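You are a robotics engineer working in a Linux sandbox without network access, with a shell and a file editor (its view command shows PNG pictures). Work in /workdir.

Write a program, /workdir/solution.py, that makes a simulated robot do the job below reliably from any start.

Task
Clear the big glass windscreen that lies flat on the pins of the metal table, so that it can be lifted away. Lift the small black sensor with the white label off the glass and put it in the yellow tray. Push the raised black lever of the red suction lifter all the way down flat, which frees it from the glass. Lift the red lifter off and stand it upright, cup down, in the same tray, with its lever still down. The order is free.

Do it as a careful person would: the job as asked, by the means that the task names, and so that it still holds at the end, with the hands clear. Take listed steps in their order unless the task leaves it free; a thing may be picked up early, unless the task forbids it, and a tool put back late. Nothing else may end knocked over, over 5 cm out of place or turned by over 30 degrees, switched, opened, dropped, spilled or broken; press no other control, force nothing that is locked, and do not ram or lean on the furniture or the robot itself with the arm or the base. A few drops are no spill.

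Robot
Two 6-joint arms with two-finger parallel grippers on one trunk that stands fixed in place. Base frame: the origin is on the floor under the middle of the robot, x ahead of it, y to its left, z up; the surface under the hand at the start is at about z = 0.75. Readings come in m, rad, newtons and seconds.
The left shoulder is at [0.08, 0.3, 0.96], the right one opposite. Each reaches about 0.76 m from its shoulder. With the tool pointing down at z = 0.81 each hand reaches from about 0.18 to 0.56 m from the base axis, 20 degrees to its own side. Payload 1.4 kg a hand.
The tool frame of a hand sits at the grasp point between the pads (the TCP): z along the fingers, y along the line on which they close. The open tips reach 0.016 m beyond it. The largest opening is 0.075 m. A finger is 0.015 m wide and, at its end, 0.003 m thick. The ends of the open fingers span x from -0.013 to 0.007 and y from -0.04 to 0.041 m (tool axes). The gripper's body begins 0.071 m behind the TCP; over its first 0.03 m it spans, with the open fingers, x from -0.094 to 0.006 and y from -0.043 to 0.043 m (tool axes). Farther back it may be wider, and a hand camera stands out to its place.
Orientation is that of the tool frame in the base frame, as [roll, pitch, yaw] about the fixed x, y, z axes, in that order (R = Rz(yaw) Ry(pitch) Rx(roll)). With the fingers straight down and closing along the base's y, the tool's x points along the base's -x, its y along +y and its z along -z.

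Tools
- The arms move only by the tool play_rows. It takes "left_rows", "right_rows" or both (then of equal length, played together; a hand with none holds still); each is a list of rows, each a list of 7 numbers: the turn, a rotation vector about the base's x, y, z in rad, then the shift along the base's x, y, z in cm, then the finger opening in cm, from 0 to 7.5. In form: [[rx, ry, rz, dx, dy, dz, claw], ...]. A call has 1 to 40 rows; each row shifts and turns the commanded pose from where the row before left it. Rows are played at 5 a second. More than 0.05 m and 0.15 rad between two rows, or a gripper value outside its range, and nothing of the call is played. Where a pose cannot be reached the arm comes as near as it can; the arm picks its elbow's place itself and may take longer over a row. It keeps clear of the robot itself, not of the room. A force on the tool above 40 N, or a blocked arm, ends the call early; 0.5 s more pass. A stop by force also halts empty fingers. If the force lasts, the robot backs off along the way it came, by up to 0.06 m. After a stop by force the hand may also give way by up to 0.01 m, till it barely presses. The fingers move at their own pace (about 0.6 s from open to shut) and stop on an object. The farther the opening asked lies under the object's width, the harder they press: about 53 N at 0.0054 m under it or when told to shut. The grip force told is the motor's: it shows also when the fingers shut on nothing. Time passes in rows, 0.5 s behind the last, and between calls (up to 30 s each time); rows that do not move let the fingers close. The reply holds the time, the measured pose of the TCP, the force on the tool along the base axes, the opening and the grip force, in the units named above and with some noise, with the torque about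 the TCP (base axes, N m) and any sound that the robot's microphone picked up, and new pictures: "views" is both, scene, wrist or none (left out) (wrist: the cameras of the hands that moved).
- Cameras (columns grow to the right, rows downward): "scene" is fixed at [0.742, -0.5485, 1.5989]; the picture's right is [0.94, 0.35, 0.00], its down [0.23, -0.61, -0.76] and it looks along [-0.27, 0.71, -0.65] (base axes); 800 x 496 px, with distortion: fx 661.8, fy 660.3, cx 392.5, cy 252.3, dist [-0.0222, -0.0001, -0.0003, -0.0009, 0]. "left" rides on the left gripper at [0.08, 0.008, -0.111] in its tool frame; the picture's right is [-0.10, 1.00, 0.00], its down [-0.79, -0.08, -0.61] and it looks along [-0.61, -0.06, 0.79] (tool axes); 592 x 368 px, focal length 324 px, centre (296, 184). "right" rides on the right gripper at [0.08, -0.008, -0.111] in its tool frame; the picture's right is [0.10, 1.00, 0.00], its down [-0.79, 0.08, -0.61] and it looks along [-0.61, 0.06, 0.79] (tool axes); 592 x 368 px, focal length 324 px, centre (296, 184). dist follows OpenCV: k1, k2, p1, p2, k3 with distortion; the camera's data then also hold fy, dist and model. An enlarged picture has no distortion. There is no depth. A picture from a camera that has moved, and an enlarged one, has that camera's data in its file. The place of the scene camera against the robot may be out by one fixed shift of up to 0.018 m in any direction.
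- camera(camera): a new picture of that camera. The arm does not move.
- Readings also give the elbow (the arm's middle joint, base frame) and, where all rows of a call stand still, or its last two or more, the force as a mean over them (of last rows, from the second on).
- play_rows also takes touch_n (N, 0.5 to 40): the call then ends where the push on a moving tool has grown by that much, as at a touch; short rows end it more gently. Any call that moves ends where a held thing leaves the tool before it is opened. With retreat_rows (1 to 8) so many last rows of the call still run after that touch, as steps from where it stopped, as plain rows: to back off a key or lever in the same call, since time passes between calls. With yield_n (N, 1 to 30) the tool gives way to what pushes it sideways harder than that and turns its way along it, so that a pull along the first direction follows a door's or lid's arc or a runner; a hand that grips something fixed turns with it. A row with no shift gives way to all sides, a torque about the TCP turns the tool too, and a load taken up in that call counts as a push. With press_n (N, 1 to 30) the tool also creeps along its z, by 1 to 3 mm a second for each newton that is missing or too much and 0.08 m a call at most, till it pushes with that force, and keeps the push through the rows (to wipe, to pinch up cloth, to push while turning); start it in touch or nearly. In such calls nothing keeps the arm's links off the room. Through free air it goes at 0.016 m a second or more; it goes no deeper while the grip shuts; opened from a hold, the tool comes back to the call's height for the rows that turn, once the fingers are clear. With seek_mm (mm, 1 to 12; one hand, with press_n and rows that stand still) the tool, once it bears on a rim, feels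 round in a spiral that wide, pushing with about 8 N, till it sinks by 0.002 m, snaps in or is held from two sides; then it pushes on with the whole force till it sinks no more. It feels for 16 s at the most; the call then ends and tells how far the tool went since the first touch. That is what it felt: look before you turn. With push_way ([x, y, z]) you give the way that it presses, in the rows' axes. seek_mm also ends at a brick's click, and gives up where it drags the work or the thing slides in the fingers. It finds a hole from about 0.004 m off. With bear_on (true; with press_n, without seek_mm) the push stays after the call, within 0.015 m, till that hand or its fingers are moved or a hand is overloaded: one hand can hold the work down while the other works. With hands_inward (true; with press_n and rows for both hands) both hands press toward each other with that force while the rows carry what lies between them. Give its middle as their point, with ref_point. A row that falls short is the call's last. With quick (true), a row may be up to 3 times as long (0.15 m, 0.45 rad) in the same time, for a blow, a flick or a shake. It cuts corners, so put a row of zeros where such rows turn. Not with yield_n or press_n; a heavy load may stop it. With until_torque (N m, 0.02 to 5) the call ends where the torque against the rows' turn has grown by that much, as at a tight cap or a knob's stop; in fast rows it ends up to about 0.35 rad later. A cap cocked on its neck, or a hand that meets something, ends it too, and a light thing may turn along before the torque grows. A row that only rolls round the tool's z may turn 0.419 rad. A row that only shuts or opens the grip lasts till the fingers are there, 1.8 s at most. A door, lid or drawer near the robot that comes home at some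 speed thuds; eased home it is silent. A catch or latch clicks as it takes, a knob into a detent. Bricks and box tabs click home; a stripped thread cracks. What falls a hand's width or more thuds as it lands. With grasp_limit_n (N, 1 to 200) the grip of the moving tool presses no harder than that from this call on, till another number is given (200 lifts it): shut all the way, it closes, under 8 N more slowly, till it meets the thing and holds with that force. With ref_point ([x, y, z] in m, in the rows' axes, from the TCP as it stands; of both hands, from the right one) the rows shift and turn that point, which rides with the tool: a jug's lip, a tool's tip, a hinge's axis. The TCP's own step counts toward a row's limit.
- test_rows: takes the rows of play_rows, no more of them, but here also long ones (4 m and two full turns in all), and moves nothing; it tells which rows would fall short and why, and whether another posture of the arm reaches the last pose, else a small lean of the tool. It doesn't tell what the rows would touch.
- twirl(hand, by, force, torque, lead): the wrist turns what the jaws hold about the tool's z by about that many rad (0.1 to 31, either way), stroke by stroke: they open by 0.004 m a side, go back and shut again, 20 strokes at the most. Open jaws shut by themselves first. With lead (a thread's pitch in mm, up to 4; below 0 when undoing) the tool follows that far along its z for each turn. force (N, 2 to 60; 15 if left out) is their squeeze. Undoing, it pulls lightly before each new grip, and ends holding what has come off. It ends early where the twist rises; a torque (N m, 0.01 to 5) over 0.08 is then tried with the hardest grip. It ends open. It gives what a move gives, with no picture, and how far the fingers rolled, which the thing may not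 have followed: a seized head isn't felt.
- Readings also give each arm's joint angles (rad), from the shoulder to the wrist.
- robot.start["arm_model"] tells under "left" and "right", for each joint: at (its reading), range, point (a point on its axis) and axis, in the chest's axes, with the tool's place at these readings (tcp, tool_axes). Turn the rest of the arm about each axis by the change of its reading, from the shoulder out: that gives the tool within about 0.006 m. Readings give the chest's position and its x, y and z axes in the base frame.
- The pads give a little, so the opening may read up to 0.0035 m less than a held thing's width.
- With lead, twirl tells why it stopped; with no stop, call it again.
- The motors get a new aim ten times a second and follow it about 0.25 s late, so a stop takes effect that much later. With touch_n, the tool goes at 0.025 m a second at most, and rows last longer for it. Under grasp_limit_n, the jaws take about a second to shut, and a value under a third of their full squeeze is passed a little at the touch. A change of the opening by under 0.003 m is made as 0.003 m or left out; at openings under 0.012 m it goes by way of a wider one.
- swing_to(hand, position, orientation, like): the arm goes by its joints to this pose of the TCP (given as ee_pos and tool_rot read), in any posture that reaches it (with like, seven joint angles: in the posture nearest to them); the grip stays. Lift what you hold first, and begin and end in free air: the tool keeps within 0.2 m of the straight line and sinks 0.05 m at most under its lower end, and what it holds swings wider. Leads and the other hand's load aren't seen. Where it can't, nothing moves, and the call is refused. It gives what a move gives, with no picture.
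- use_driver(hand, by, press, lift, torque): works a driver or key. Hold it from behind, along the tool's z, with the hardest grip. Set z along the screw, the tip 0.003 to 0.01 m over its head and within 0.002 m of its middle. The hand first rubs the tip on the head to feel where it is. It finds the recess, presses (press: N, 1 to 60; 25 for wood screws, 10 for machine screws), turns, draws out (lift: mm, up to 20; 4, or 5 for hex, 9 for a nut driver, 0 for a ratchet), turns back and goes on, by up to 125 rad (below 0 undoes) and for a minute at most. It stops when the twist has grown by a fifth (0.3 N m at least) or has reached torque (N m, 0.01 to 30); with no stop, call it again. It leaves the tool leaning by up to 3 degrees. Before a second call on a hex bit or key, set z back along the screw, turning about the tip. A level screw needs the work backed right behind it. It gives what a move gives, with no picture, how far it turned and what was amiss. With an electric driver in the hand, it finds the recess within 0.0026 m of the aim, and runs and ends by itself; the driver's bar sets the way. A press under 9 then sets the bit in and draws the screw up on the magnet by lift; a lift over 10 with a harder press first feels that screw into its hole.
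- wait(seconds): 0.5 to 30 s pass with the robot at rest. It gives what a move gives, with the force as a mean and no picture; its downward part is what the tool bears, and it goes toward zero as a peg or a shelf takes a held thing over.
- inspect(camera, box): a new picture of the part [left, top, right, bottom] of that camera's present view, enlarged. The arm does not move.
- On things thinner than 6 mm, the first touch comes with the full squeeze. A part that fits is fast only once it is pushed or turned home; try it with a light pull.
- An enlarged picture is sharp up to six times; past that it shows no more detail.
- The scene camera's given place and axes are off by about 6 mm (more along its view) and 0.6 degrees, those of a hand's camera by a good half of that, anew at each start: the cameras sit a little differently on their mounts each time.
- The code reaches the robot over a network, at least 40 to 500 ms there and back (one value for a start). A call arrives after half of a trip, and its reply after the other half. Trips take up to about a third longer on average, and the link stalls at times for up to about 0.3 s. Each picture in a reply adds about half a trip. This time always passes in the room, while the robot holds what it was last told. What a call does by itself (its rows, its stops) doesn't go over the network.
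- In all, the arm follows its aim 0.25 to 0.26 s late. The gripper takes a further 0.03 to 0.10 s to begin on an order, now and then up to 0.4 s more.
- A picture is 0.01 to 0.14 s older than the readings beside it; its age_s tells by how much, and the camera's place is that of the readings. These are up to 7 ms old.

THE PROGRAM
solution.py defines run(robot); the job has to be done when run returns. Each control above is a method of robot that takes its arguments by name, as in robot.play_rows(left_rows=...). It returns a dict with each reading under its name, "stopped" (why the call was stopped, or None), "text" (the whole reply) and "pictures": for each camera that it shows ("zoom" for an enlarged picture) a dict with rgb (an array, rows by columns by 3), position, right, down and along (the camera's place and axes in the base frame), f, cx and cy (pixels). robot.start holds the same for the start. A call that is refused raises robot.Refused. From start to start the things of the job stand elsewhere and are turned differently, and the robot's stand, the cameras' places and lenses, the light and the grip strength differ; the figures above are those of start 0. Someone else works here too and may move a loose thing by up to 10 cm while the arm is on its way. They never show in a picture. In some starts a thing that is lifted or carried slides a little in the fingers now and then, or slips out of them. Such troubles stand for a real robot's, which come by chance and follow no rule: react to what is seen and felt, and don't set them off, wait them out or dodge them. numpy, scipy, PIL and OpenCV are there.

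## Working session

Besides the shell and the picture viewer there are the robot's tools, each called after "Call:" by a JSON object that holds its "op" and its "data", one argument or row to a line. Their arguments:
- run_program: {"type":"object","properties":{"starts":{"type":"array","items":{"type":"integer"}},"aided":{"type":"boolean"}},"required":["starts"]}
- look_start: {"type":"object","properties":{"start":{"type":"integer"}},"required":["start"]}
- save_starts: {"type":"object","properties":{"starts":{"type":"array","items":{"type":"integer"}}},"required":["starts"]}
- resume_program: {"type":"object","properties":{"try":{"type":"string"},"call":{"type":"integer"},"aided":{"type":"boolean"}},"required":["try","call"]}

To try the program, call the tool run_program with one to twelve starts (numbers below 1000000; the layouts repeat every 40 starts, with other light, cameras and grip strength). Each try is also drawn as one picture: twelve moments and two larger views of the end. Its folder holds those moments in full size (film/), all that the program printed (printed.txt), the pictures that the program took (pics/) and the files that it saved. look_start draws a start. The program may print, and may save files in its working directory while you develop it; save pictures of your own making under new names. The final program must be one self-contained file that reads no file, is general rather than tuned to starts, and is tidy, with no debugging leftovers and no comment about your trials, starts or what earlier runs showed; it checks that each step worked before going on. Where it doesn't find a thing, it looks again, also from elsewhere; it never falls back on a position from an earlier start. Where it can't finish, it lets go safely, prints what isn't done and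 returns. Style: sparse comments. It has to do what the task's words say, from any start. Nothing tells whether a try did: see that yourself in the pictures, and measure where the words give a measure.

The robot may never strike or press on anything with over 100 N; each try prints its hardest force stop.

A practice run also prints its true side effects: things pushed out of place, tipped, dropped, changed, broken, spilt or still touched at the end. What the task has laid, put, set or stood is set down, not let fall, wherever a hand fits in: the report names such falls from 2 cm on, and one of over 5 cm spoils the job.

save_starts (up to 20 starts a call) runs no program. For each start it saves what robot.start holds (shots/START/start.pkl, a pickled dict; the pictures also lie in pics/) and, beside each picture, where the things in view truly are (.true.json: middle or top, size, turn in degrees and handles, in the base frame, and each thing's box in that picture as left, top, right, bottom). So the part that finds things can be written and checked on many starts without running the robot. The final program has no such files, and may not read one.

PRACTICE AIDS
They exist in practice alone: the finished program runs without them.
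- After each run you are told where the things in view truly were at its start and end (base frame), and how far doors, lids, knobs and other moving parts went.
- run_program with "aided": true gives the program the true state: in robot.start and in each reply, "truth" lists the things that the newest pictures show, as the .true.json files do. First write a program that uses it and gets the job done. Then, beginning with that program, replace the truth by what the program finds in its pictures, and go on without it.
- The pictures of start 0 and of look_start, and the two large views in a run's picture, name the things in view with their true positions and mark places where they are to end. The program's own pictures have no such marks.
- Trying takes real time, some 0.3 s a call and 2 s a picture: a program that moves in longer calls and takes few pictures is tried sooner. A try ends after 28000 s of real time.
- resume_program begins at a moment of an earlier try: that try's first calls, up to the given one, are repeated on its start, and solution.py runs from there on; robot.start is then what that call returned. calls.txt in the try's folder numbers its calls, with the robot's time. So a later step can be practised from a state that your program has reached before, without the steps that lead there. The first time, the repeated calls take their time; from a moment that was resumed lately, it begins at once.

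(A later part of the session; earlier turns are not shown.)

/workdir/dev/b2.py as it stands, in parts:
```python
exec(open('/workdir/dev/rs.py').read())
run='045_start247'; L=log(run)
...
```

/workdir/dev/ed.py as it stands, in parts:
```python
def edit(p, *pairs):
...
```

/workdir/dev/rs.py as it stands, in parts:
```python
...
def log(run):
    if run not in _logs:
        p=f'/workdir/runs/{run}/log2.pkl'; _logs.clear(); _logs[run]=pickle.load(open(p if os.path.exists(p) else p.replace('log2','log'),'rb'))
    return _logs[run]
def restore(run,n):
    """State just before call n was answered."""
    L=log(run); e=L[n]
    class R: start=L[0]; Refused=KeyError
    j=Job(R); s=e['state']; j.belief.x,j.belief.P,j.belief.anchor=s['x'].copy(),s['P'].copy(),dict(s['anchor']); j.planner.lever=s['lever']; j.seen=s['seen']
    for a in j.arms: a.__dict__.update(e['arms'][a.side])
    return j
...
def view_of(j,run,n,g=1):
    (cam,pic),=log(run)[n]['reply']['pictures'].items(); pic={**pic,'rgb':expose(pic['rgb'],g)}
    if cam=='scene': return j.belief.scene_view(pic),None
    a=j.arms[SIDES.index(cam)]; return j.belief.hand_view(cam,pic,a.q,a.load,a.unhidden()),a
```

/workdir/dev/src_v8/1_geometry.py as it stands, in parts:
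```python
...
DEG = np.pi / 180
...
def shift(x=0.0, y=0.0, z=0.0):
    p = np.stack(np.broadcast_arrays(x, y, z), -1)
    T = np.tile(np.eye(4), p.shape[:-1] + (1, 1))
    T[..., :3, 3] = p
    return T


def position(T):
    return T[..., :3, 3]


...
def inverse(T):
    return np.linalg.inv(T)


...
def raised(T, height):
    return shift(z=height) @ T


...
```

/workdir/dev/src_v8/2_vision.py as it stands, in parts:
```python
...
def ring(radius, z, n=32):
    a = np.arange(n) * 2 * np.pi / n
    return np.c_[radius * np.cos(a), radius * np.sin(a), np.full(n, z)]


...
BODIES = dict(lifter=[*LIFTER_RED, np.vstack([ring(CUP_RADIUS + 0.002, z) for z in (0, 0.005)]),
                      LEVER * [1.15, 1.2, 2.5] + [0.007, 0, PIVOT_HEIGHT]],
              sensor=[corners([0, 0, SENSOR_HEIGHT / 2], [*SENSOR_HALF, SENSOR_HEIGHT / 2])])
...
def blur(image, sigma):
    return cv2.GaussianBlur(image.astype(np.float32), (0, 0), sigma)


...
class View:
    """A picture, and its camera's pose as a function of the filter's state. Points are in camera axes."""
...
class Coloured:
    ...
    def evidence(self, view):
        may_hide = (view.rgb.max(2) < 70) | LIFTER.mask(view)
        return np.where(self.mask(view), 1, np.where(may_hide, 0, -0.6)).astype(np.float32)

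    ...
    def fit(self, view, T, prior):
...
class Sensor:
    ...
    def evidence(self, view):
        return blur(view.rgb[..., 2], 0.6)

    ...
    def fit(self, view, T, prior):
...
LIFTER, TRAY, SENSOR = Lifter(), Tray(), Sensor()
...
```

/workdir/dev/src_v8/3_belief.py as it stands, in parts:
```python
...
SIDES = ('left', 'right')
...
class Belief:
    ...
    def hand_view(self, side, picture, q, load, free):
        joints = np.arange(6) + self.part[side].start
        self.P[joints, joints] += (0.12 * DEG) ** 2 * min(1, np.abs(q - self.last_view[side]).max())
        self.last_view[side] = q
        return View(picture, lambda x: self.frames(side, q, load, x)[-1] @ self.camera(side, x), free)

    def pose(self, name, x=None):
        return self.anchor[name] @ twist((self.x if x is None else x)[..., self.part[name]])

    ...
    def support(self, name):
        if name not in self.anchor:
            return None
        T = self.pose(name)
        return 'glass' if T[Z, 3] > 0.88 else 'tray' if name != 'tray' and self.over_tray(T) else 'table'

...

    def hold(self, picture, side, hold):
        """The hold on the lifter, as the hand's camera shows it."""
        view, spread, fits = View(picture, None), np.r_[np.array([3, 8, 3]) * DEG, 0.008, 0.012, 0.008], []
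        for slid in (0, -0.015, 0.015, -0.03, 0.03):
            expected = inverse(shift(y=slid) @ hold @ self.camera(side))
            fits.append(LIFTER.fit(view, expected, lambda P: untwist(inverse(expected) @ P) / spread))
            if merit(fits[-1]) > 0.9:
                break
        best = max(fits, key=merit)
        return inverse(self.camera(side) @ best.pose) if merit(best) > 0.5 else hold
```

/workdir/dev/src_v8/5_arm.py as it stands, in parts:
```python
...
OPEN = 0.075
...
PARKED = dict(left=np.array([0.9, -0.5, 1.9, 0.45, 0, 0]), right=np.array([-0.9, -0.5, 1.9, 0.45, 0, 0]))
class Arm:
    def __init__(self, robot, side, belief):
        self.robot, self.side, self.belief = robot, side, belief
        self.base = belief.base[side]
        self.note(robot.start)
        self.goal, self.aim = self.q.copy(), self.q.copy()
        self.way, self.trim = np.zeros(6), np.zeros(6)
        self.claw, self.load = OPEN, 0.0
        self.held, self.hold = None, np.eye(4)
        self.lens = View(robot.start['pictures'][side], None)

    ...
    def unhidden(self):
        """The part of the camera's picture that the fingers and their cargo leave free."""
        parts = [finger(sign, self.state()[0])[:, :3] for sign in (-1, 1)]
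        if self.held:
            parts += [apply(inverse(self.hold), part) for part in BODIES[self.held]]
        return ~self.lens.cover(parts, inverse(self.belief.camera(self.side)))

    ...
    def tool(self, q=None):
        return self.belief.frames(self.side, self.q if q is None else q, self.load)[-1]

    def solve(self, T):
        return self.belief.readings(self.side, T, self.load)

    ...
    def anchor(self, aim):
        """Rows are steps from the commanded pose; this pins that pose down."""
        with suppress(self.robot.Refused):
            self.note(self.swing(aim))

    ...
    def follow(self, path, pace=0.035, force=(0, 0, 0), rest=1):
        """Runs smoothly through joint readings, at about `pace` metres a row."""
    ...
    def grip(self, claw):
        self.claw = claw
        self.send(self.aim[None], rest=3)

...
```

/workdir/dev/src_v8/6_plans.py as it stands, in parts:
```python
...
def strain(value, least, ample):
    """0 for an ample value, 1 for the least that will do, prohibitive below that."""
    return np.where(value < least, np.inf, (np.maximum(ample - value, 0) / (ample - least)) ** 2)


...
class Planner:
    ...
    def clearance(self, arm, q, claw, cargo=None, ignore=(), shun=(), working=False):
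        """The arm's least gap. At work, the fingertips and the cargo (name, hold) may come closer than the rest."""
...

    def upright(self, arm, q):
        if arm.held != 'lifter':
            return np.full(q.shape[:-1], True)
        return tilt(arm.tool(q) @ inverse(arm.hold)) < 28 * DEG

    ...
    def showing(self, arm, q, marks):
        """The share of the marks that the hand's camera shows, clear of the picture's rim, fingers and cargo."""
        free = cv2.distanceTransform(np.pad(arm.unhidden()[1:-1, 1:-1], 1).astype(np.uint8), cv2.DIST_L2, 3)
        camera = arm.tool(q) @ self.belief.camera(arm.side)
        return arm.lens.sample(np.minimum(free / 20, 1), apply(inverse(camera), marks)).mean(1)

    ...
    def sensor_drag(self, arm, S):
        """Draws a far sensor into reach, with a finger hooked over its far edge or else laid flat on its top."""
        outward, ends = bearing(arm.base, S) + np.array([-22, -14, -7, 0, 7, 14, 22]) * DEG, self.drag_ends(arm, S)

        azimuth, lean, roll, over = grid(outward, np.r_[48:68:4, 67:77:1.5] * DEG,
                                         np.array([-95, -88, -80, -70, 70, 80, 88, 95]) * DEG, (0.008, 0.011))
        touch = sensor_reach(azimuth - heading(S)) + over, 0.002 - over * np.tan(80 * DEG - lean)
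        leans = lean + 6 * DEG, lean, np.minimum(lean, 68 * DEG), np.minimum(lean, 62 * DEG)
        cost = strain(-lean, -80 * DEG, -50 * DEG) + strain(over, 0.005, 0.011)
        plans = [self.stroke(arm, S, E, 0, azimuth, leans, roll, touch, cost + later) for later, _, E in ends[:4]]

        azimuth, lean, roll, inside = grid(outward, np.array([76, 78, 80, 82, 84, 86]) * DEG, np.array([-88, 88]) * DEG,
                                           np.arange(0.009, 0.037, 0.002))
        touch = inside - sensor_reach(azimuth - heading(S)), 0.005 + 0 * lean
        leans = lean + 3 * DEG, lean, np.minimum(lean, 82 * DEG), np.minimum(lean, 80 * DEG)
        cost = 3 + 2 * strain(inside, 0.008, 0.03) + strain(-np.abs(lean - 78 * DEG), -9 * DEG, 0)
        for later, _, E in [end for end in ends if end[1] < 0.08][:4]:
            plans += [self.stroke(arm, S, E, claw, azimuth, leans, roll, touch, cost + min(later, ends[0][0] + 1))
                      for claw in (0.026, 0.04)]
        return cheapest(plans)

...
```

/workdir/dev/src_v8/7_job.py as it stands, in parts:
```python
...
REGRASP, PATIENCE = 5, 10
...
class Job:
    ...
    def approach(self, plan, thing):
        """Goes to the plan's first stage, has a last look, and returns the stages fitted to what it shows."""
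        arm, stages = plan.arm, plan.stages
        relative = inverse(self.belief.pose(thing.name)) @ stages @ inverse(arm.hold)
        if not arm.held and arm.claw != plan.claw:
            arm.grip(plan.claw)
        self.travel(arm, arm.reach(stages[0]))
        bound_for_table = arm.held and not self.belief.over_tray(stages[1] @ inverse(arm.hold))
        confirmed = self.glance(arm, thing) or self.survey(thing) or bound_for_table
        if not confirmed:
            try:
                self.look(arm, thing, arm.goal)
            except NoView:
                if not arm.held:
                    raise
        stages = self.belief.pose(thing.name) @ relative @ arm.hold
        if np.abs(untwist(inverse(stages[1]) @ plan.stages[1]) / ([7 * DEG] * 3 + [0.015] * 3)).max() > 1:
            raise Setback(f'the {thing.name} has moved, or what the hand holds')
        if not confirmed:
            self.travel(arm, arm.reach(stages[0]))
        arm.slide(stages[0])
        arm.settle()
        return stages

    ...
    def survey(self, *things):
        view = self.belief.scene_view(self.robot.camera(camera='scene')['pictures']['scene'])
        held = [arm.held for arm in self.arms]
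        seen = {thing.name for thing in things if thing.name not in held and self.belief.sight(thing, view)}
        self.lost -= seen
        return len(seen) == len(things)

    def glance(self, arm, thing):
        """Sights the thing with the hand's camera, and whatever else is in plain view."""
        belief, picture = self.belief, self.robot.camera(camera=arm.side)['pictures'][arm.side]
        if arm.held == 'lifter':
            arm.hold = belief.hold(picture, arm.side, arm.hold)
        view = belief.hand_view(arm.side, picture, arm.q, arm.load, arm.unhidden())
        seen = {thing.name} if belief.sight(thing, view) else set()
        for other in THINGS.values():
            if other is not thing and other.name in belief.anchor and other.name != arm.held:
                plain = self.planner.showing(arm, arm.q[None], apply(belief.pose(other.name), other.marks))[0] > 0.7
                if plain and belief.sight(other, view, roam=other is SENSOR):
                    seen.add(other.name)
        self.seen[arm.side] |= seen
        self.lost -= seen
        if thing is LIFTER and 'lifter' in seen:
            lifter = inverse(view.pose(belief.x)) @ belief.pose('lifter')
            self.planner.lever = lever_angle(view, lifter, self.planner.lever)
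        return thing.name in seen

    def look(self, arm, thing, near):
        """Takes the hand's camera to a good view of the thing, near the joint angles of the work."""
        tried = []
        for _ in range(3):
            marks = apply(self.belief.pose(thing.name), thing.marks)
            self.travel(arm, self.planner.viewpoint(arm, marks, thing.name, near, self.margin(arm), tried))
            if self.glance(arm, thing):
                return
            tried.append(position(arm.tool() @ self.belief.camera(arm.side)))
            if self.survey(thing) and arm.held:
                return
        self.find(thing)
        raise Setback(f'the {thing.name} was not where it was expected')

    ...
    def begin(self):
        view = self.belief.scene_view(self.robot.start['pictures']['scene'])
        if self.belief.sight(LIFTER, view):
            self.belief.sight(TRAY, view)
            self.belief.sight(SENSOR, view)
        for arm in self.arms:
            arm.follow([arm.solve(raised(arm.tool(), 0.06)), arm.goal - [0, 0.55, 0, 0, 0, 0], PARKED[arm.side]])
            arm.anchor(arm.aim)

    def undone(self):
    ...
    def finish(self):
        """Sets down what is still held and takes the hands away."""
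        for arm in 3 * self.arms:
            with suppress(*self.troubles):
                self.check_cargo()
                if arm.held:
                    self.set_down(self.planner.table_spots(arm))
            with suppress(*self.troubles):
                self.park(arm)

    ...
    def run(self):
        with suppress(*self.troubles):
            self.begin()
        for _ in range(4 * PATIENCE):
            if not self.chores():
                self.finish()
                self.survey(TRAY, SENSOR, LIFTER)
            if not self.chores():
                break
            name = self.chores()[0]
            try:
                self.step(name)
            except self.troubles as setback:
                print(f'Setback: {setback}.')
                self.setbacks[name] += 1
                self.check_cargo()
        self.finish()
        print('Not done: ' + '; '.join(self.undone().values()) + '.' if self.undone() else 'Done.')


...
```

```bash
cd /workdir && python3 - <<'EOF'
exec(open('dev/ed.py').read())
edit('6_plans.py', ('''    def upright(self, arm, q):
''','''    def way_out(self, arm):
        """Up from the start with shut fingers, after a step aside where that gives more room."""
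        T = shift(*np.vstack([np.zeros(3), ring(0.03, 0, 12)]).T) @ arm.tool()
        ways = np.array([arm.solve(T), arm.solve(raised(T, 0.06)), arm.solve(T) - [0, 0.55, 0, 0, 0, 0]])
        room = np.minimum(self.clearance(arm, np.linspace(ways[:-1], ways[1:], 5), 0).min((0, 1)), 0.06)
        room[0] += 0.01
        return [*ways[:, room.argmax()], PARKED[arm.side]]

    def upright(self, arm, q):
'''))
edit('7_job.py', ('''            arm.follow([arm.solve(raised(arm.tool(), 0.06)), arm.goal - [0, 0.55, 0, 0, 0, 0], PARKED[arm.side]])
            arm.anchor(arm.aim)
''','''            with suppress(*self.troubles):
                arm.grip(0)
                arm.follow(self.planner.way_out(arm))
                arm.grip(OPEN)
                arm.anchor(arm.aim)
'''), ('''        with suppress(*self.troubles):
            self.begin()
''','''        self.begin()
'''))
EOF
for r in 045_start239 045_start274 045_start275; do echo == $r; cat runs/$r/printed.txt | cut -c1-150; done; grep -h -c "sight tray hand MISS" runs/04[2-5]*/events.txt | tr '\n' ' '; dev/ev.sh 045_start274 0-400 l | grep -n -A60 PLACE_LIFTER | head -90
```

```text
== 045_start239
Done.
calls 188 time 435.8 cpu 59
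== 045_start274
Done.
calls 201 time 490.6 cpu 99
== 045_start275
Setback: the left arm had to stop (stopped in row 7 (left hand): the held thing left the tool; the commanded pose is now the measured one).
Setback: the tray has moved, or what the hand holds.
Done.
calls 174 time 396.1 cpu 28
1 1 1 2 1 167:156 435.4 PLACE_LIFTER
168-156 435.4 APPROACH cost 0.8 lean 62
169-168 446.3 travel left miss [ 1 -2 1] lean 62 q [-1.01 0.19 2.22 -0.04 -0.87 0.88] HELD[-4 3 0] tray[64 28] l [350 99 867] y8 t7 tray[-15 -6]
170-169 446.3 hold [-0.1 0. -0.2] [-1.1 -2.4 1.1]
171-169 446.3 sight tray hand MISS 0.63/0.2 d [0. 0. 0.] range 0.25 err [-4 0 1 -1]
172-170 446.3 sight tray scene MISS 0.04/0.3 d [0. 0. 0.] range 0.97 err [-4 0 1 -1]
173-170 446.3 LOOK tray
174-170 446.3 SETBACK in look the left arm finds no view of the tray
175-173 449.9 travel left miss [ 1 -2 2] lean 62 q [-1. 0.19 2.23 -0.06 -0.87 0.89] HELD[-4 2 2] tray[64 28] l [350 100 866] y8 t6 tray[-15 -5]
176-176 452.6 slide [ 1 -1 1] [354 106 902] HELD[-4 2 1] tray[64 28] l [350 101 866] y8 t6 tray[-15 -4] -0.0
177-176 452.6 spot [-23 -3 12] yaw 16 tilt 8 tray err [-4 0 1 -1]
178-182 457.9 slide [1 0 3] [355 107 860] HELD[-4 2 3] tray[64 28] l [351 102 823] y8 t6 tray[-15 -3] -0.0
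179-190 465.0 slide [ 0 -2 2] [354 106 845] HELD[-5 0 3] tray[64 28] l [351 102 808] y8 t6 tray[-16 -3] -0.0
180-195 471.6 grip 0.048 0.0479 tray[63 28] l [349 102 802] y8 t0 tray[-19 -4]
181-196 474.8 slide [ 1 0 -1] [314 107 866] tray[63 28] l [349 102 802] y8 t0 tray[-19 -4] -0.0
182-196 474.8 LOOK lifter
183-197 477.6 travel left miss [ 0 1 -2] lean 67 q [-1.23 0.31 2.2 0.02 -1.08 0.98] tray[63 28] l [349 102 802] y8 t0 tray[-19 -4]
184-198 477.6 sight lifter hand ok 0.97/1.0 d [ 3.1 -0.6 2.6] range 0.25 err [-4 1 1 0]
185-198 477.6 sight sensor hand MISS -1.57/1.0 -0.20/1.0 -0.06/1.0 -0.18/1.0 d [0. 0. 0.] range 0.31 err [-3 -5 -1 -1]
186-201 490.6 sight tray scene ok 1.00/1.0 d [0.1 1.5 4.1] range 0.97 err [-6 0 1 -1]
187-201 490.6 sight sensor scene ok 1.06/1.0 d [-1.8 1.2 -1.6] range 1.00 err [-4 -4 -1 -1]
188-201 490.6 sight lifter scene ok 1.00/1.0 d [ 0.9 -0.8 -1.2] range 0.96 err [-5 0 1 0]
189-201 490.6 left [-0.9 -0. 0.4 -1.4 0.3 0.6] [-3.8 7.1 3.9] [ 0.2 0. -0.2] [-0.5 2.4 0.7]
190-201 490.6 right [ 0.3 1.1 -0.4 2.9 -0.4 0.3] [14.7 -8.7 2.1] [ 0. -0.2 0.2] [ 2.3 -1.2 0.3]
```

```bash
cd /workdir && cat > dev/b3.py <<'EOF'
exec(open('/workdir/dev/rs.py').read())
import multiprocessing as mp
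def agree(b, view, T):
    cam=inverse(view.pose(b.x))
    cover=view.cover(TRAY.parts,cam@T)
    free=blur(view.free,4)>0.98
    if b.support('sensor')=='tray': free&=~(blur(view.cover(BODIES['sensor'],cam@b.pose('sensor')),4)>0.02)
    ev=TRAY.evidence(view)
    inner,outer=blur(cover,4)>0.95,blur(cover,4)<0.05
    shown=(inner&free&(ev>0)).sum(); missing=(inner&free&(ev<0)).sum(); stray=(outer&free&(ev>0)).sum()
    return shown,missing,stray
def one(run):
    L=log(run); out=[]; rnd=np.random.default_rng(0)
    for n,e in enumerate(L):
        if n==0 or e['name']!='camera' or e['args']['camera']=='scene': continue
        if e['arms'][e['args']['camera']]['held']!='lifter': continue
        j=restore(run,n); a=j.arms[SIDES.index(e['args']['camera'])]; b=j.belief
        a.hold=b.hold(e['reply']['pictures'][a.side],a.side,a.hold)
        v,_=view_of(j,run,n); T=b.pose('tray')
        f=b.fit(TRAY,v,T)
        s='%s %3d q%.2f/%.2f %s |'%(run,n,f.quality,f.extent,'%5d %4d %4d'%agree(b,v,T))
        for d in (0.015,0.03):
            r=[]
            for k in range(8):
                sh,mi,st=agree(b,v,shift(d*np.cos(k*np.pi/4),d*np.sin(k*np.pi/4))@T); r.append(min(999,100*(mi+st)/max(sh,1)))
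            s+=' '+' '.join('%3d'%x for x in r)+' |'
        out.append((f.extent,s))
    return out
runs=[p.split('/')[-2] for p in sorted(glob.glob('/workdir/runs/03[5-8]*/log.pkl')+glob.glob('/workdir/runs/04[25]*/log.pkl'))]
with mp.Pool(4) as p: R=sorted(x for r in p.map(one,runs) for x in r)
print(len(R))
for e,s in R[:22]: print(s)
EOF
nproc; OMP_NUM_THREADS=1 python3 dev/b3.py
```

```text
2
47
037_start65  97 q0.27/0.02  2143   62   28 |  12  42  65  19   4  44  65  24 |  27 195 185 107   8 104 114  91 |
045_start275 147 q0.04/0.03 12339 2700    5 |  25  25  32  44  37  21  17  22 |  48  32  48  80  65  25  16  43 |
037_start57  95 q0.08/0.04  8693    0  870 |   5   4   2  12  31  40  26  10 |  17  26  10  14  72 105  75  19 |
038_start78 114 q0.54/0.05  3771   16   20 |   9  25  30  23   7  14  20  11 |  21  58  56  38  13 184 273  62 |
037_start61  91 q1.00/0.05   960    0   12 |   6  53  63  23  30  60  43   2 |  21  77  77  60  77 144 117   6 |
038_start68 106 q0.87/0.05 11467  108  106 |   8   7   8   8   4   1   3   7 |  30  33  27  26  18   6  13  37 |
038_start70 107 q0.15/0.05  4362  191   91 |  23  11   3   4   2   9  20  27 |  47  16  33  32  20  18  39  64 |
045_start239 155 q1.00/0.06  3323    0   76 |  73  51  17   5   5  21  13  37 | 266 153  51  32   4  50  27 134 |
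036_start49 108 q1.00/0.06  4185   62   81 |  33  28   4   0  13  11   1  15 |  42  36  16  21  68  83   0  32 |
045_start275 141 q0.09/0.06  9948 2077    4 |  30  29  31  31  26  24  19  22 |  44  40  45  45  38  44  30  26 |
038_start73  86 q0.99/0.06 10648   28    0 |   5   4   4   1   2   6   7   8 |  34  24  24  13   7  20  34  27 |
038_start75  97 q1.00/0.06  2452    0    0 |  39   1   6  30  26   0   1  43 | 115  35  35  82  76 120  73  87 |
037_start56 131 q1.00/0.06  8374    4   38 |  12   7   6   3   1   4   6   6 |  72  39  27  16   5  11  18  33 |
035_start36 109 q1.00/0.06  4142  125  194 |  30  24  12  10   2   1   7  28 |  50  32  13  33  22  12  16  44 |
036_start48 103 q0.12/0.07  6907  322    0 |  17  13  10   7   8   8  12  12 |  47  34  22  26  20 163 219  66 |
038_start71 110 q1.00/0.07  3111    0  332 |  19  21  15  21  21  12  12  13 |  35  31  24  41  45  44  36  33 |
037_start60 112 q1.00/0.07  2888  486    0 |  67  27  30  41  24   5  31  79 | 156  38  60  74  68   3  72 162 |
038_start67 138 q1.00/0.07 12331  168 1394 |  21  21  19  20  16  12  13  18 |  51  49  48  42  35  19  20  48 |
035_start80 170 q0.73/0.08   968   37  869 | 230 126 109  94 124 156 999 999 | 999 221 124 107 319 999 999 999 |
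038_start75 130 q1.00/0.08  3418  106    0 |  59  22  15  27  20  40  11  50 | 180  87  52  73  60  78  26 120 |
037_start62  95 q1.00/0.09  5694    0   34 |   1   9  12   7   3  11  13   4 |   2  26  38  22   9  74 105  15 |
036_start52 108 q0.59/0.09 10981   25   87 |  32   8   1   2   3  22  29  35 |  89  25   7   9  48 110 319 108 |
```

```bash
cd /workdir && python3 - <<'EOF'
exec(open('dev/ed.py').read())
edit('3_belief.py', ('''    def hold(self, picture, side, hold):
''','''    def bears_out(self, view):
        """Whether the little that a view shows of the tray agrees with its known place."""
        camera, free = inverse(view.pose(self.x)), view.free
        if self.support('sensor') == 'tray':
            free = free & ~view.cover(BODIES['sensor'], camera @ self.pose('sensor'))
        cover = blur(view.cover(TRAY.parts, camera @ self.pose('tray')), 4)
        evidence, inside, beside = TRAY.evidence(view) * (blur(free, 4) > 0.98), cover > 0.95, cover < 0.05
        agreeing, contrary = (evidence[inside] > 0).sum(), (evidence[inside] < 0).sum() + (evidence[beside] > 0).sum()
        return agreeing > 2000 and contrary < 0.12 * agreeing

    def hold(self, picture, side, hold):
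'''))
edit('5_arm.py', ("self.lens = View(robot","self.view = View(robot"), ("~self.lens.cover","~self.view.cover"))
edit('6_plans.py', ("arm.lens.sample","arm.view.sample"))
edit('7_job.py', ("        view = belief.hand_view(arm.side","        view = arm.view = belief.hand_view(arm.side"),
 ("self.glance(arm, thing) or self.survey(thing) or bound_for_table","self.glance(arm, thing) or self.vouched(arm, thing) or bound_for_table"),
 ("            if self.survey(thing) and arm.held:","            if self.vouched(arm, thing) and arm.held:"),
 ('''    def look(self, arm, thing, near):
''','''    def vouched(self, arm, thing):
        """The fixed camera may stand in for the hand's; so may a glimpse of the tray past the lifter in the hand."""
        return self.survey(thing) or arm.held == 'lifter' and self.belief.bears_out(arm.view)

    def look(self, arm, thing, near):
'''))
EOF
cat runs/045_start280/printed.txt | cut -c1-160; dev/ev.sh 045_start280 0-400 | grep -v "sight \(tray\|lifter\)" | cut -c1-130 | head -120
```

```text
Setback: the sensor did not follow the finger.
Done.
calls 230 time 583.1 cpu 92
 0 0.0 sight sensor scene ok NEW 0.88/1.0 0.01/1.0 -0.58/1.0 -0.32/1.0 d [nan nan nan] range 1.40 err [ 7 13 0 1]
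 4 18.6 FETCH_SENSOR
 4 18.6 LOOK lifter
 6 34.8 travel right miss [-1 0 -1] lean 52 q [ 0.5 0.67 0.75 0.81 -0.16 1.72] s [784 -43 980] y12 t4
 7 34.8 sight sensor hand ok 0.83/1.0 d [-1.9 -0.3 0.8] range 0.41 err [2 2 0 1]
 7 34.8 LOOK tray
 8 42.4 travel right miss [ 1 -1 0] lean 16 q [ 0.94 0.59 1.35 0.99 -0.07 0.31] s [784 -43 980] y12 t4
 9 42.4 LOOK sensor
 10 51.6 travel right miss [ 1 -1 -1] lean 59 q [ 0.36 0.57 0.66 0.93 0.16 -1.71] s [784 -43 980] y12 t4
 11 51.6 sight sensor hand ok -2.21/1.0 0.95/1.0 0.07/1.0 -0.40/1.0 d [ 7.2 -4. 1.5] range 0.40 err [ 3 4 -1 1]
 11 51.6 APPROACH cost 11.0 lean 82
 12 57.5 grip 0.04 0.0401 s [784 -43 980] y12 t4
 13 63.3 travel right miss [ 1 -1 5] lean 85 q [ 0.32 1.23 0.28 0.21 -0.25 -1.55] s [784 -43 980] y12 t4
 14 63.3 sight sensor hand ok -0.51/1.0 1.01/1.0 -0.37/0.9 -0.36/0.9 d [-3.7 -2.4 4.8] range 0.19 err [ 5 8 -1 1]
 15 67.8 slide [ 1 0 -8] [ 769 -52 1033] s [784 -43 980] y12 t4 51.9
 19 74.0 DRAG_SENSOR
 20 76.4 slide [0 2 2] [ 768 -49 1019] s [785 -43 979] y12 t4 51.9
 21 78.2 slide [ 1 1 -2] [ 768 -50 1015] s [787 -42 979] y12 t4 51.9
 22 81.3 slide [ 1 0 -2] [ 762 -53 1015] s [786 -42 981] y13 t5 51.9
 23 83.1 slide [1 1 0] [ 762 -53 1017] s [785 -42 979] y12 t4 51.9
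 24 85.1 slide [ 1 0 -12] [ 761 -55 1029] s [785 -43 979] y12 t4 51.9
 24 85.1 LOOK sensor
 25 87.9 travel right miss [ 2 -2 -6] lean 83 q [ 0.32 1.06 0.4 0.29 -0.41 -1.68] s [785 -43 979] y12 t4
 26 87.9 sight sensor hand ok 1.07/1.0 d [ 1.9 -9.1 5.3] range 0.22 err [4 8 0 1]
 26 87.9 SETBACK in drag_sensor the sensor did not follow the finger
 26 87.9 SETBACK in fetch_sensor the sensor did not follow the finger
 26 87.9 PUSH_LEVER
 26 87.9 LOOK lifter
 30 114.2 travel left miss [ 0 -1 -1] lean 51 q [-0.36 0.49 0.88 0.88 -0.14 1.17] s [785 -43 979] y12 t4
 31 114.2 sight sensor hand MISS -1.37/1.0 -0.81/1.0 -1.36/1.0 -0.15/1.0 d [0. 0. 0.] range 0.43 err [7 2 0 0]
 31 114.2 LOOK tray
 32 123.3 travel left miss [-2 0 -1] lean 23 q [-0.67 0.63 1.3 1.39 -0.3 0.05] s [785 -43 979] y12 t4
 33 123.3 LOOK lifter
 34 132.1 travel left miss [1 1 0] lean 64 q [-0.25 0.51 0.94 0.46 0.1 -1.51] s [785 -43 979] y12 t4
 35 132.1 APPROACH cost 0.0 lean 54
 36 134.6 grip 0 0.0 s [785 -43 979] y12 t4
 37 137.4 travel left miss [1 1 1] lean 54 q [-0.19 0.65 0.74 0.68 0.14 -1.6 ] s [785 -43 979] y12 t4
 39 139.7 slide [0 1 0] [ 680 117 1074] s [785 -43 979] y12 t4 51.9
 40 142.7 slide [-1 -5 14] [ 679 108 1062] s [785 -43 979] y12 t4 50.1
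 41 145.0 slide [-8 -6 -7] [ 665 107 1035] s [785 -43 979] y12 t4 26.3
 42 147.6 ['heard: click']
 42 147.6 slide [ -8 -4 -21] [ 658 107 1011] s [785 -42 979] y12 t4 -0.0
 43 150.2 slide [ -2 -2 -10] [ 656 108 1010] s [785 -42 979] y12 t4 -0.0
 44 152.3 slide [ 2 -2 3] [ 658 107 1008] s [785 -42 979] y12 t4 -0.0
 45 154.7 slide [ 0 -1 -3] [ 633 113 1054] s [785 -42 979] y12 t4 -0.0
 45 154.7 FETCH_SENSOR
 45 154.7 LOOK sensor
 48 181.5 travel right miss [ 0 -2 5] lean 84 q [ 0.36 1.05 0.41 0.26 -0.16 -1.64] s [785 -42 979] y12 t4
 49 181.5 sight sensor hand ok 1.06/1.0 d [0.2 1.5 3.3] range 0.23 err [8 3 0 1]
 49 181.5 APPROACH cost 12.2 lean 82
 50 185.7 travel right miss [-1 -1 9] lean 86 q [ 0.33 1.23 0.26 0.21 -0.24 -1.55] s [785 -42 979] y12 t4
 51 185.7 sight sensor hand ok 1.02/1.0 d [-0.5 -1. 0.3] range 0.19 err [9 4 0 1]
 52 187.8 slide [-1 0 7] [ 770 -56 1048] s [785 -42 979] y12 t4 -0.0
 54 190.9 DRAG_SENSOR
 55 193.3 slide [2 0 2] [ 773 -56 1019] s [785 -42 979] y12 t4 -0.0
 56 194.8 slide [0 0 1] [ 771 -55 1018] s [785 -42 980] y13 t4 -0.0
 57 198.4 slide [2 1 0] [ 763 -58 1017] s [785 -42 980] y13 t4 -0.0
 58 200.0 slide [1 0 3] [ 763 -59 1020] s [784 -43 979] y12 t4 -0.0
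 59 201.9 slide [ 2 0 -14] [ 762 -60 1027] s [783 -43 980] y12 t4 -0.0
 59 201.9 LOOK sensor
 60 204.3 travel right miss [ 3 0 -9] lean 84 q [ 0.31 1.03 0.48 0.23 -0.34 -1.62] s [783 -43 980] y12 t4
 61 204.3 sight sensor hand ok 1.05/1.0 d [ 1.3 -6.8 2.3] range 0.22 err [ 8 1 -1 0]
 61 204.3 FETCH_SENSOR
 61 204.3 LOOK sensor
 62 213.0 travel right miss [ 0 0 -1] lean 89 q [ 0.32 1.1 0.43 0.11 -0.39 -1.6 ] s [783 -43 980] y12 t4
 63 213.0 sight sensor hand ok 1.06/1.0 d [0.5 1.3 2.7] range 0.21 err [ 7 3 -1 1]
 63 213.0 APPROACH cost 11.6 lean 82
 64 217.5 travel right miss [-1 -1 4] lean 85 q [ 0.33 1.23 0.28 0.2 -0.24 -1.54] s [783 -43 980] y12 t4
 65 217.5 sight sensor hand ok 1.01/1.0 d [-2. -0.2 0.7] range 0.18 err [ 8 4 -1 1]
 66 219.6 slide [ 0 -1 1] [ 770 -57 1042] s [783 -43 980] y12 t4 -0.0
 66 219.6 DRAG_SENSOR
 67 221.9 slide [ 2 -1 -11] [ 772 -56 1006] s [784 -43 980] y12 t4 -0.0
 68 223.5 slide [2 1 0] [ 772 -55 1016] s [783 -43 980] y13 t4 -0.0
 69 227.1 slide [0 1 0] [ 762 -58 1017] s [781 -43 981] y13 t5 -0.0
 70 228.6 slide [1 0 1] [ 762 -58 1018] s [780 -43 980] y12 t4 -0.0
 71 230.6 slide [ 0 0 -10] [ 761 -59 1031] s [780 -43 980] y12 t4 -0.0
 71 230.6 LOOK sensor
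 72 233.6 travel right miss [ 0 1 -7] lean 87 q [ 0.41 1.06 0.62 0. -0.17 -1.77] s [780 -43 980] y12 t4
 73 233.6 sight sensor hand ok 1.05/1.0 d [ 1.6 -1.3 2.9] range 0.19 err [ 4 2 -1 0]
 73 233.6 FETCH_SENSOR
 73 233.6 LOOK sensor
 74 244.7 travel right miss [ 0 0 -10] lean 83 q [ 0.38 1.1 0.43 0.21 -0.24 -1.66] s [780 -43 980] y12 t4
 75 244.7 sight sensor hand ok 1.06/1.0 d [ 0.8 -2.8 0.1] range 0.19 err [ 6 3 -1 0]
 75 244.7 APPROACH cost 10.9 lean 82
 76 248.7 travel right miss [0 0 8] lean 86 q [ 0.34 1.22 0.28 0.2 -0.23 -1.55] s [780 -43 980] y12 t4
 77 248.7 sight sensor hand ok 1.03/1.0 d [-0.4 -0.9 0.5] range 0.18 err [ 6 3 -1 0]
 78 250.7 slide [0 0 1] [ 767 -55 1042] s [780 -43 980] y12 t4 -0.0
 78 250.7 DRAG_SENSOR
 79 253.1 slide [ 1 -1 4] [ 768 -56 1021] s [780 -43 980] y12 t4 -0.0
 80 254.9 slide [ 2 -1 2] [ 769 -55 1018] s [782 -43 979] y12 t4 -0.0
 81 259.4 slide [1 0 1] [ 753 -60 1018] s [772 -44 982] y14 t6 -0.0
 82 261.2 slide [1 0 3] [ 753 -60 1020] s [771 -44 980] y14 t4 -0.0
 83 263.2 slide [ 1 -1 -7] [ 752 -62 1034] s [771 -43 980] y14 t4 -0.0
 83 263.2 LOOK sensor
 84 265.7 travel right miss [ 1 0 -8] lean 83 q [ 0.4 1.08 0.45 0.21 -0.16 -1.65] s [771 -43 980] y14 t4
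 85 265.7 sight sensor hand ok 1.04/1.0 d [-0.3 -2.1 8.6] range 0.19 err [ 5 5 -1 1]
 85 265.7 FETCH_SENSOR
 85 265.7 LOOK sensor
 86 277.3 travel right miss [ 1 0 -6] lean 83 q [ 0.4 1.08 0.45 0.21 -0.16 -1.65] s [771 -43 980] y14 t4
 87 277.3 sight sensor hand ok 1.05/1.0 d [ 0.1 -0.4 -0.4] range 0.19 err [ 5 5 -1 0]
 87 277.3 APPROACH cost 9.5 lean 80
 88 281.7 travel right miss [0 1 2] lean 83 q [ 0.35 1.2 0.3 0.24 -0.22 -1.55] s [771 -43 980] y14 t4
 89 281.7 sight sensor hand ok 0.98/1.0 d [-0.1 -0.9 0.2] range 0.18 err [ 6 5 -1 0]
 90 283.8 slide [0 0 2] [ 761 -51 1043] s [771 -43 980] y14 t4 -0.0
 90 283.8 DRAG_SENSOR
 91 286.1 slide [0 0 4] [ 763 -50 1021] s [771 -43 980] y14 t4 -0.0
 92 287.9 slide [1 2 0] [ 764 -49 1017] s [773 -43 979] y14 t4 -0.0
 93 292.8 slide [0 4 1] [ 744 -53 1019] s [759 -43 981] y15 t4 -0.0
 94 294.6 slide [0 3 3] [ 744 -54 1021] s [758 -44 980] y15 t4 -0.0
 95 296.6 slide [-1 1 -8] [ 743 -56 1035] s [758 -44 980] y15 t4 -0.0
 95 296.6 LOOK sensor
 96 299.0 travel right miss [ 2 -1 -9] lean 84 q [ 0.34 1.01 0.51 0.22 -0.35 -1.64] s [758 -44 980] y15 t4
 97 299.0 sight sensor hand ok 1.08/1.0 d [-0.1 -4.1 3.8] range 0.21 err [5 2 0 1]
 97 299.0 FETCH_SENSOR
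 97 299.0 LOOK sensor
 98 312.6 travel right miss [ 0 1 -10] lean 75 q [ 0.41 1.01 0.48 0.4 -0.16 -1.72] s [758 -44 980] y15 t4
 99 312.6 sight sensor hand ok 1.05/1.0 d [-0.2 0.8 2.7] range 0.20 err [ 5 4 -1 1]
 99 312.6 APPROACH cost 8.2 lean 80
100 317.4 travel right miss [-1 -2 -2] lean 83 q [ 0.35 1.14 0.43 0.19 -0.23 -1.56] s [758 -44 980] y15 t4
101 317.4 sight sensor hand ok 0.92/1.0 d [0.3 0.2 0.1] range 0.17 err [ 5 4 -1 1]
```

```bash
cd /workdir && python3 - <<'EOF'
exec(open('dev/ed.py').read())
edit('6_plans.py', ('''        cost = 3 + 2 * strain(inside, 0.008, 0.03) + strain(-np.abs(lean - 78 * DEG), -9 * DEG, 0)
''','''        away = {each: np.linalg.norm(position(S) - position(each.base)) for each in self.arms}
        cost = (3 + 2 * strain(inside, 0.008, 0.03) + strain(-np.abs(lean - 78 * DEG), -9 * DEG, 0)
                + 200 * (away[arm] - min(away.values())))
'''))
edit('7_job.py', ("range(4 * PATIENCE)","range(6 * PATIENCE)"))
EOF
dev/build.sh; cat runs/044_start280/printed.txt | cut -c1-200
```

```text
1843 solution.py
Setback: the sensor did not follow the finger.
Setback: the left arm cannot reach that.
Setback: the left arm cannot reach that.
Setback: the left arm had to stop (stopped in row 5 (left hand): the force on the tool passed its limit at 40 N (the readings are from after the stop); the commanded pose is now the measured one).
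Setback: the left arm had to stop (stopped in row 4 (left hand): the force on the tool passed its limit at 40 N (the readings are from after the stop); the commanded pose is now the measured one).
Setback: the sensor did not follow the finger.
Setback: the sensor did not follow the finger.
Setback: the left arm cannot reach that.
Setback: the left arm cannot reach that.
Setback: the sensor did not follow the finger.
Not done: the sensor does not stand in the tray.
```

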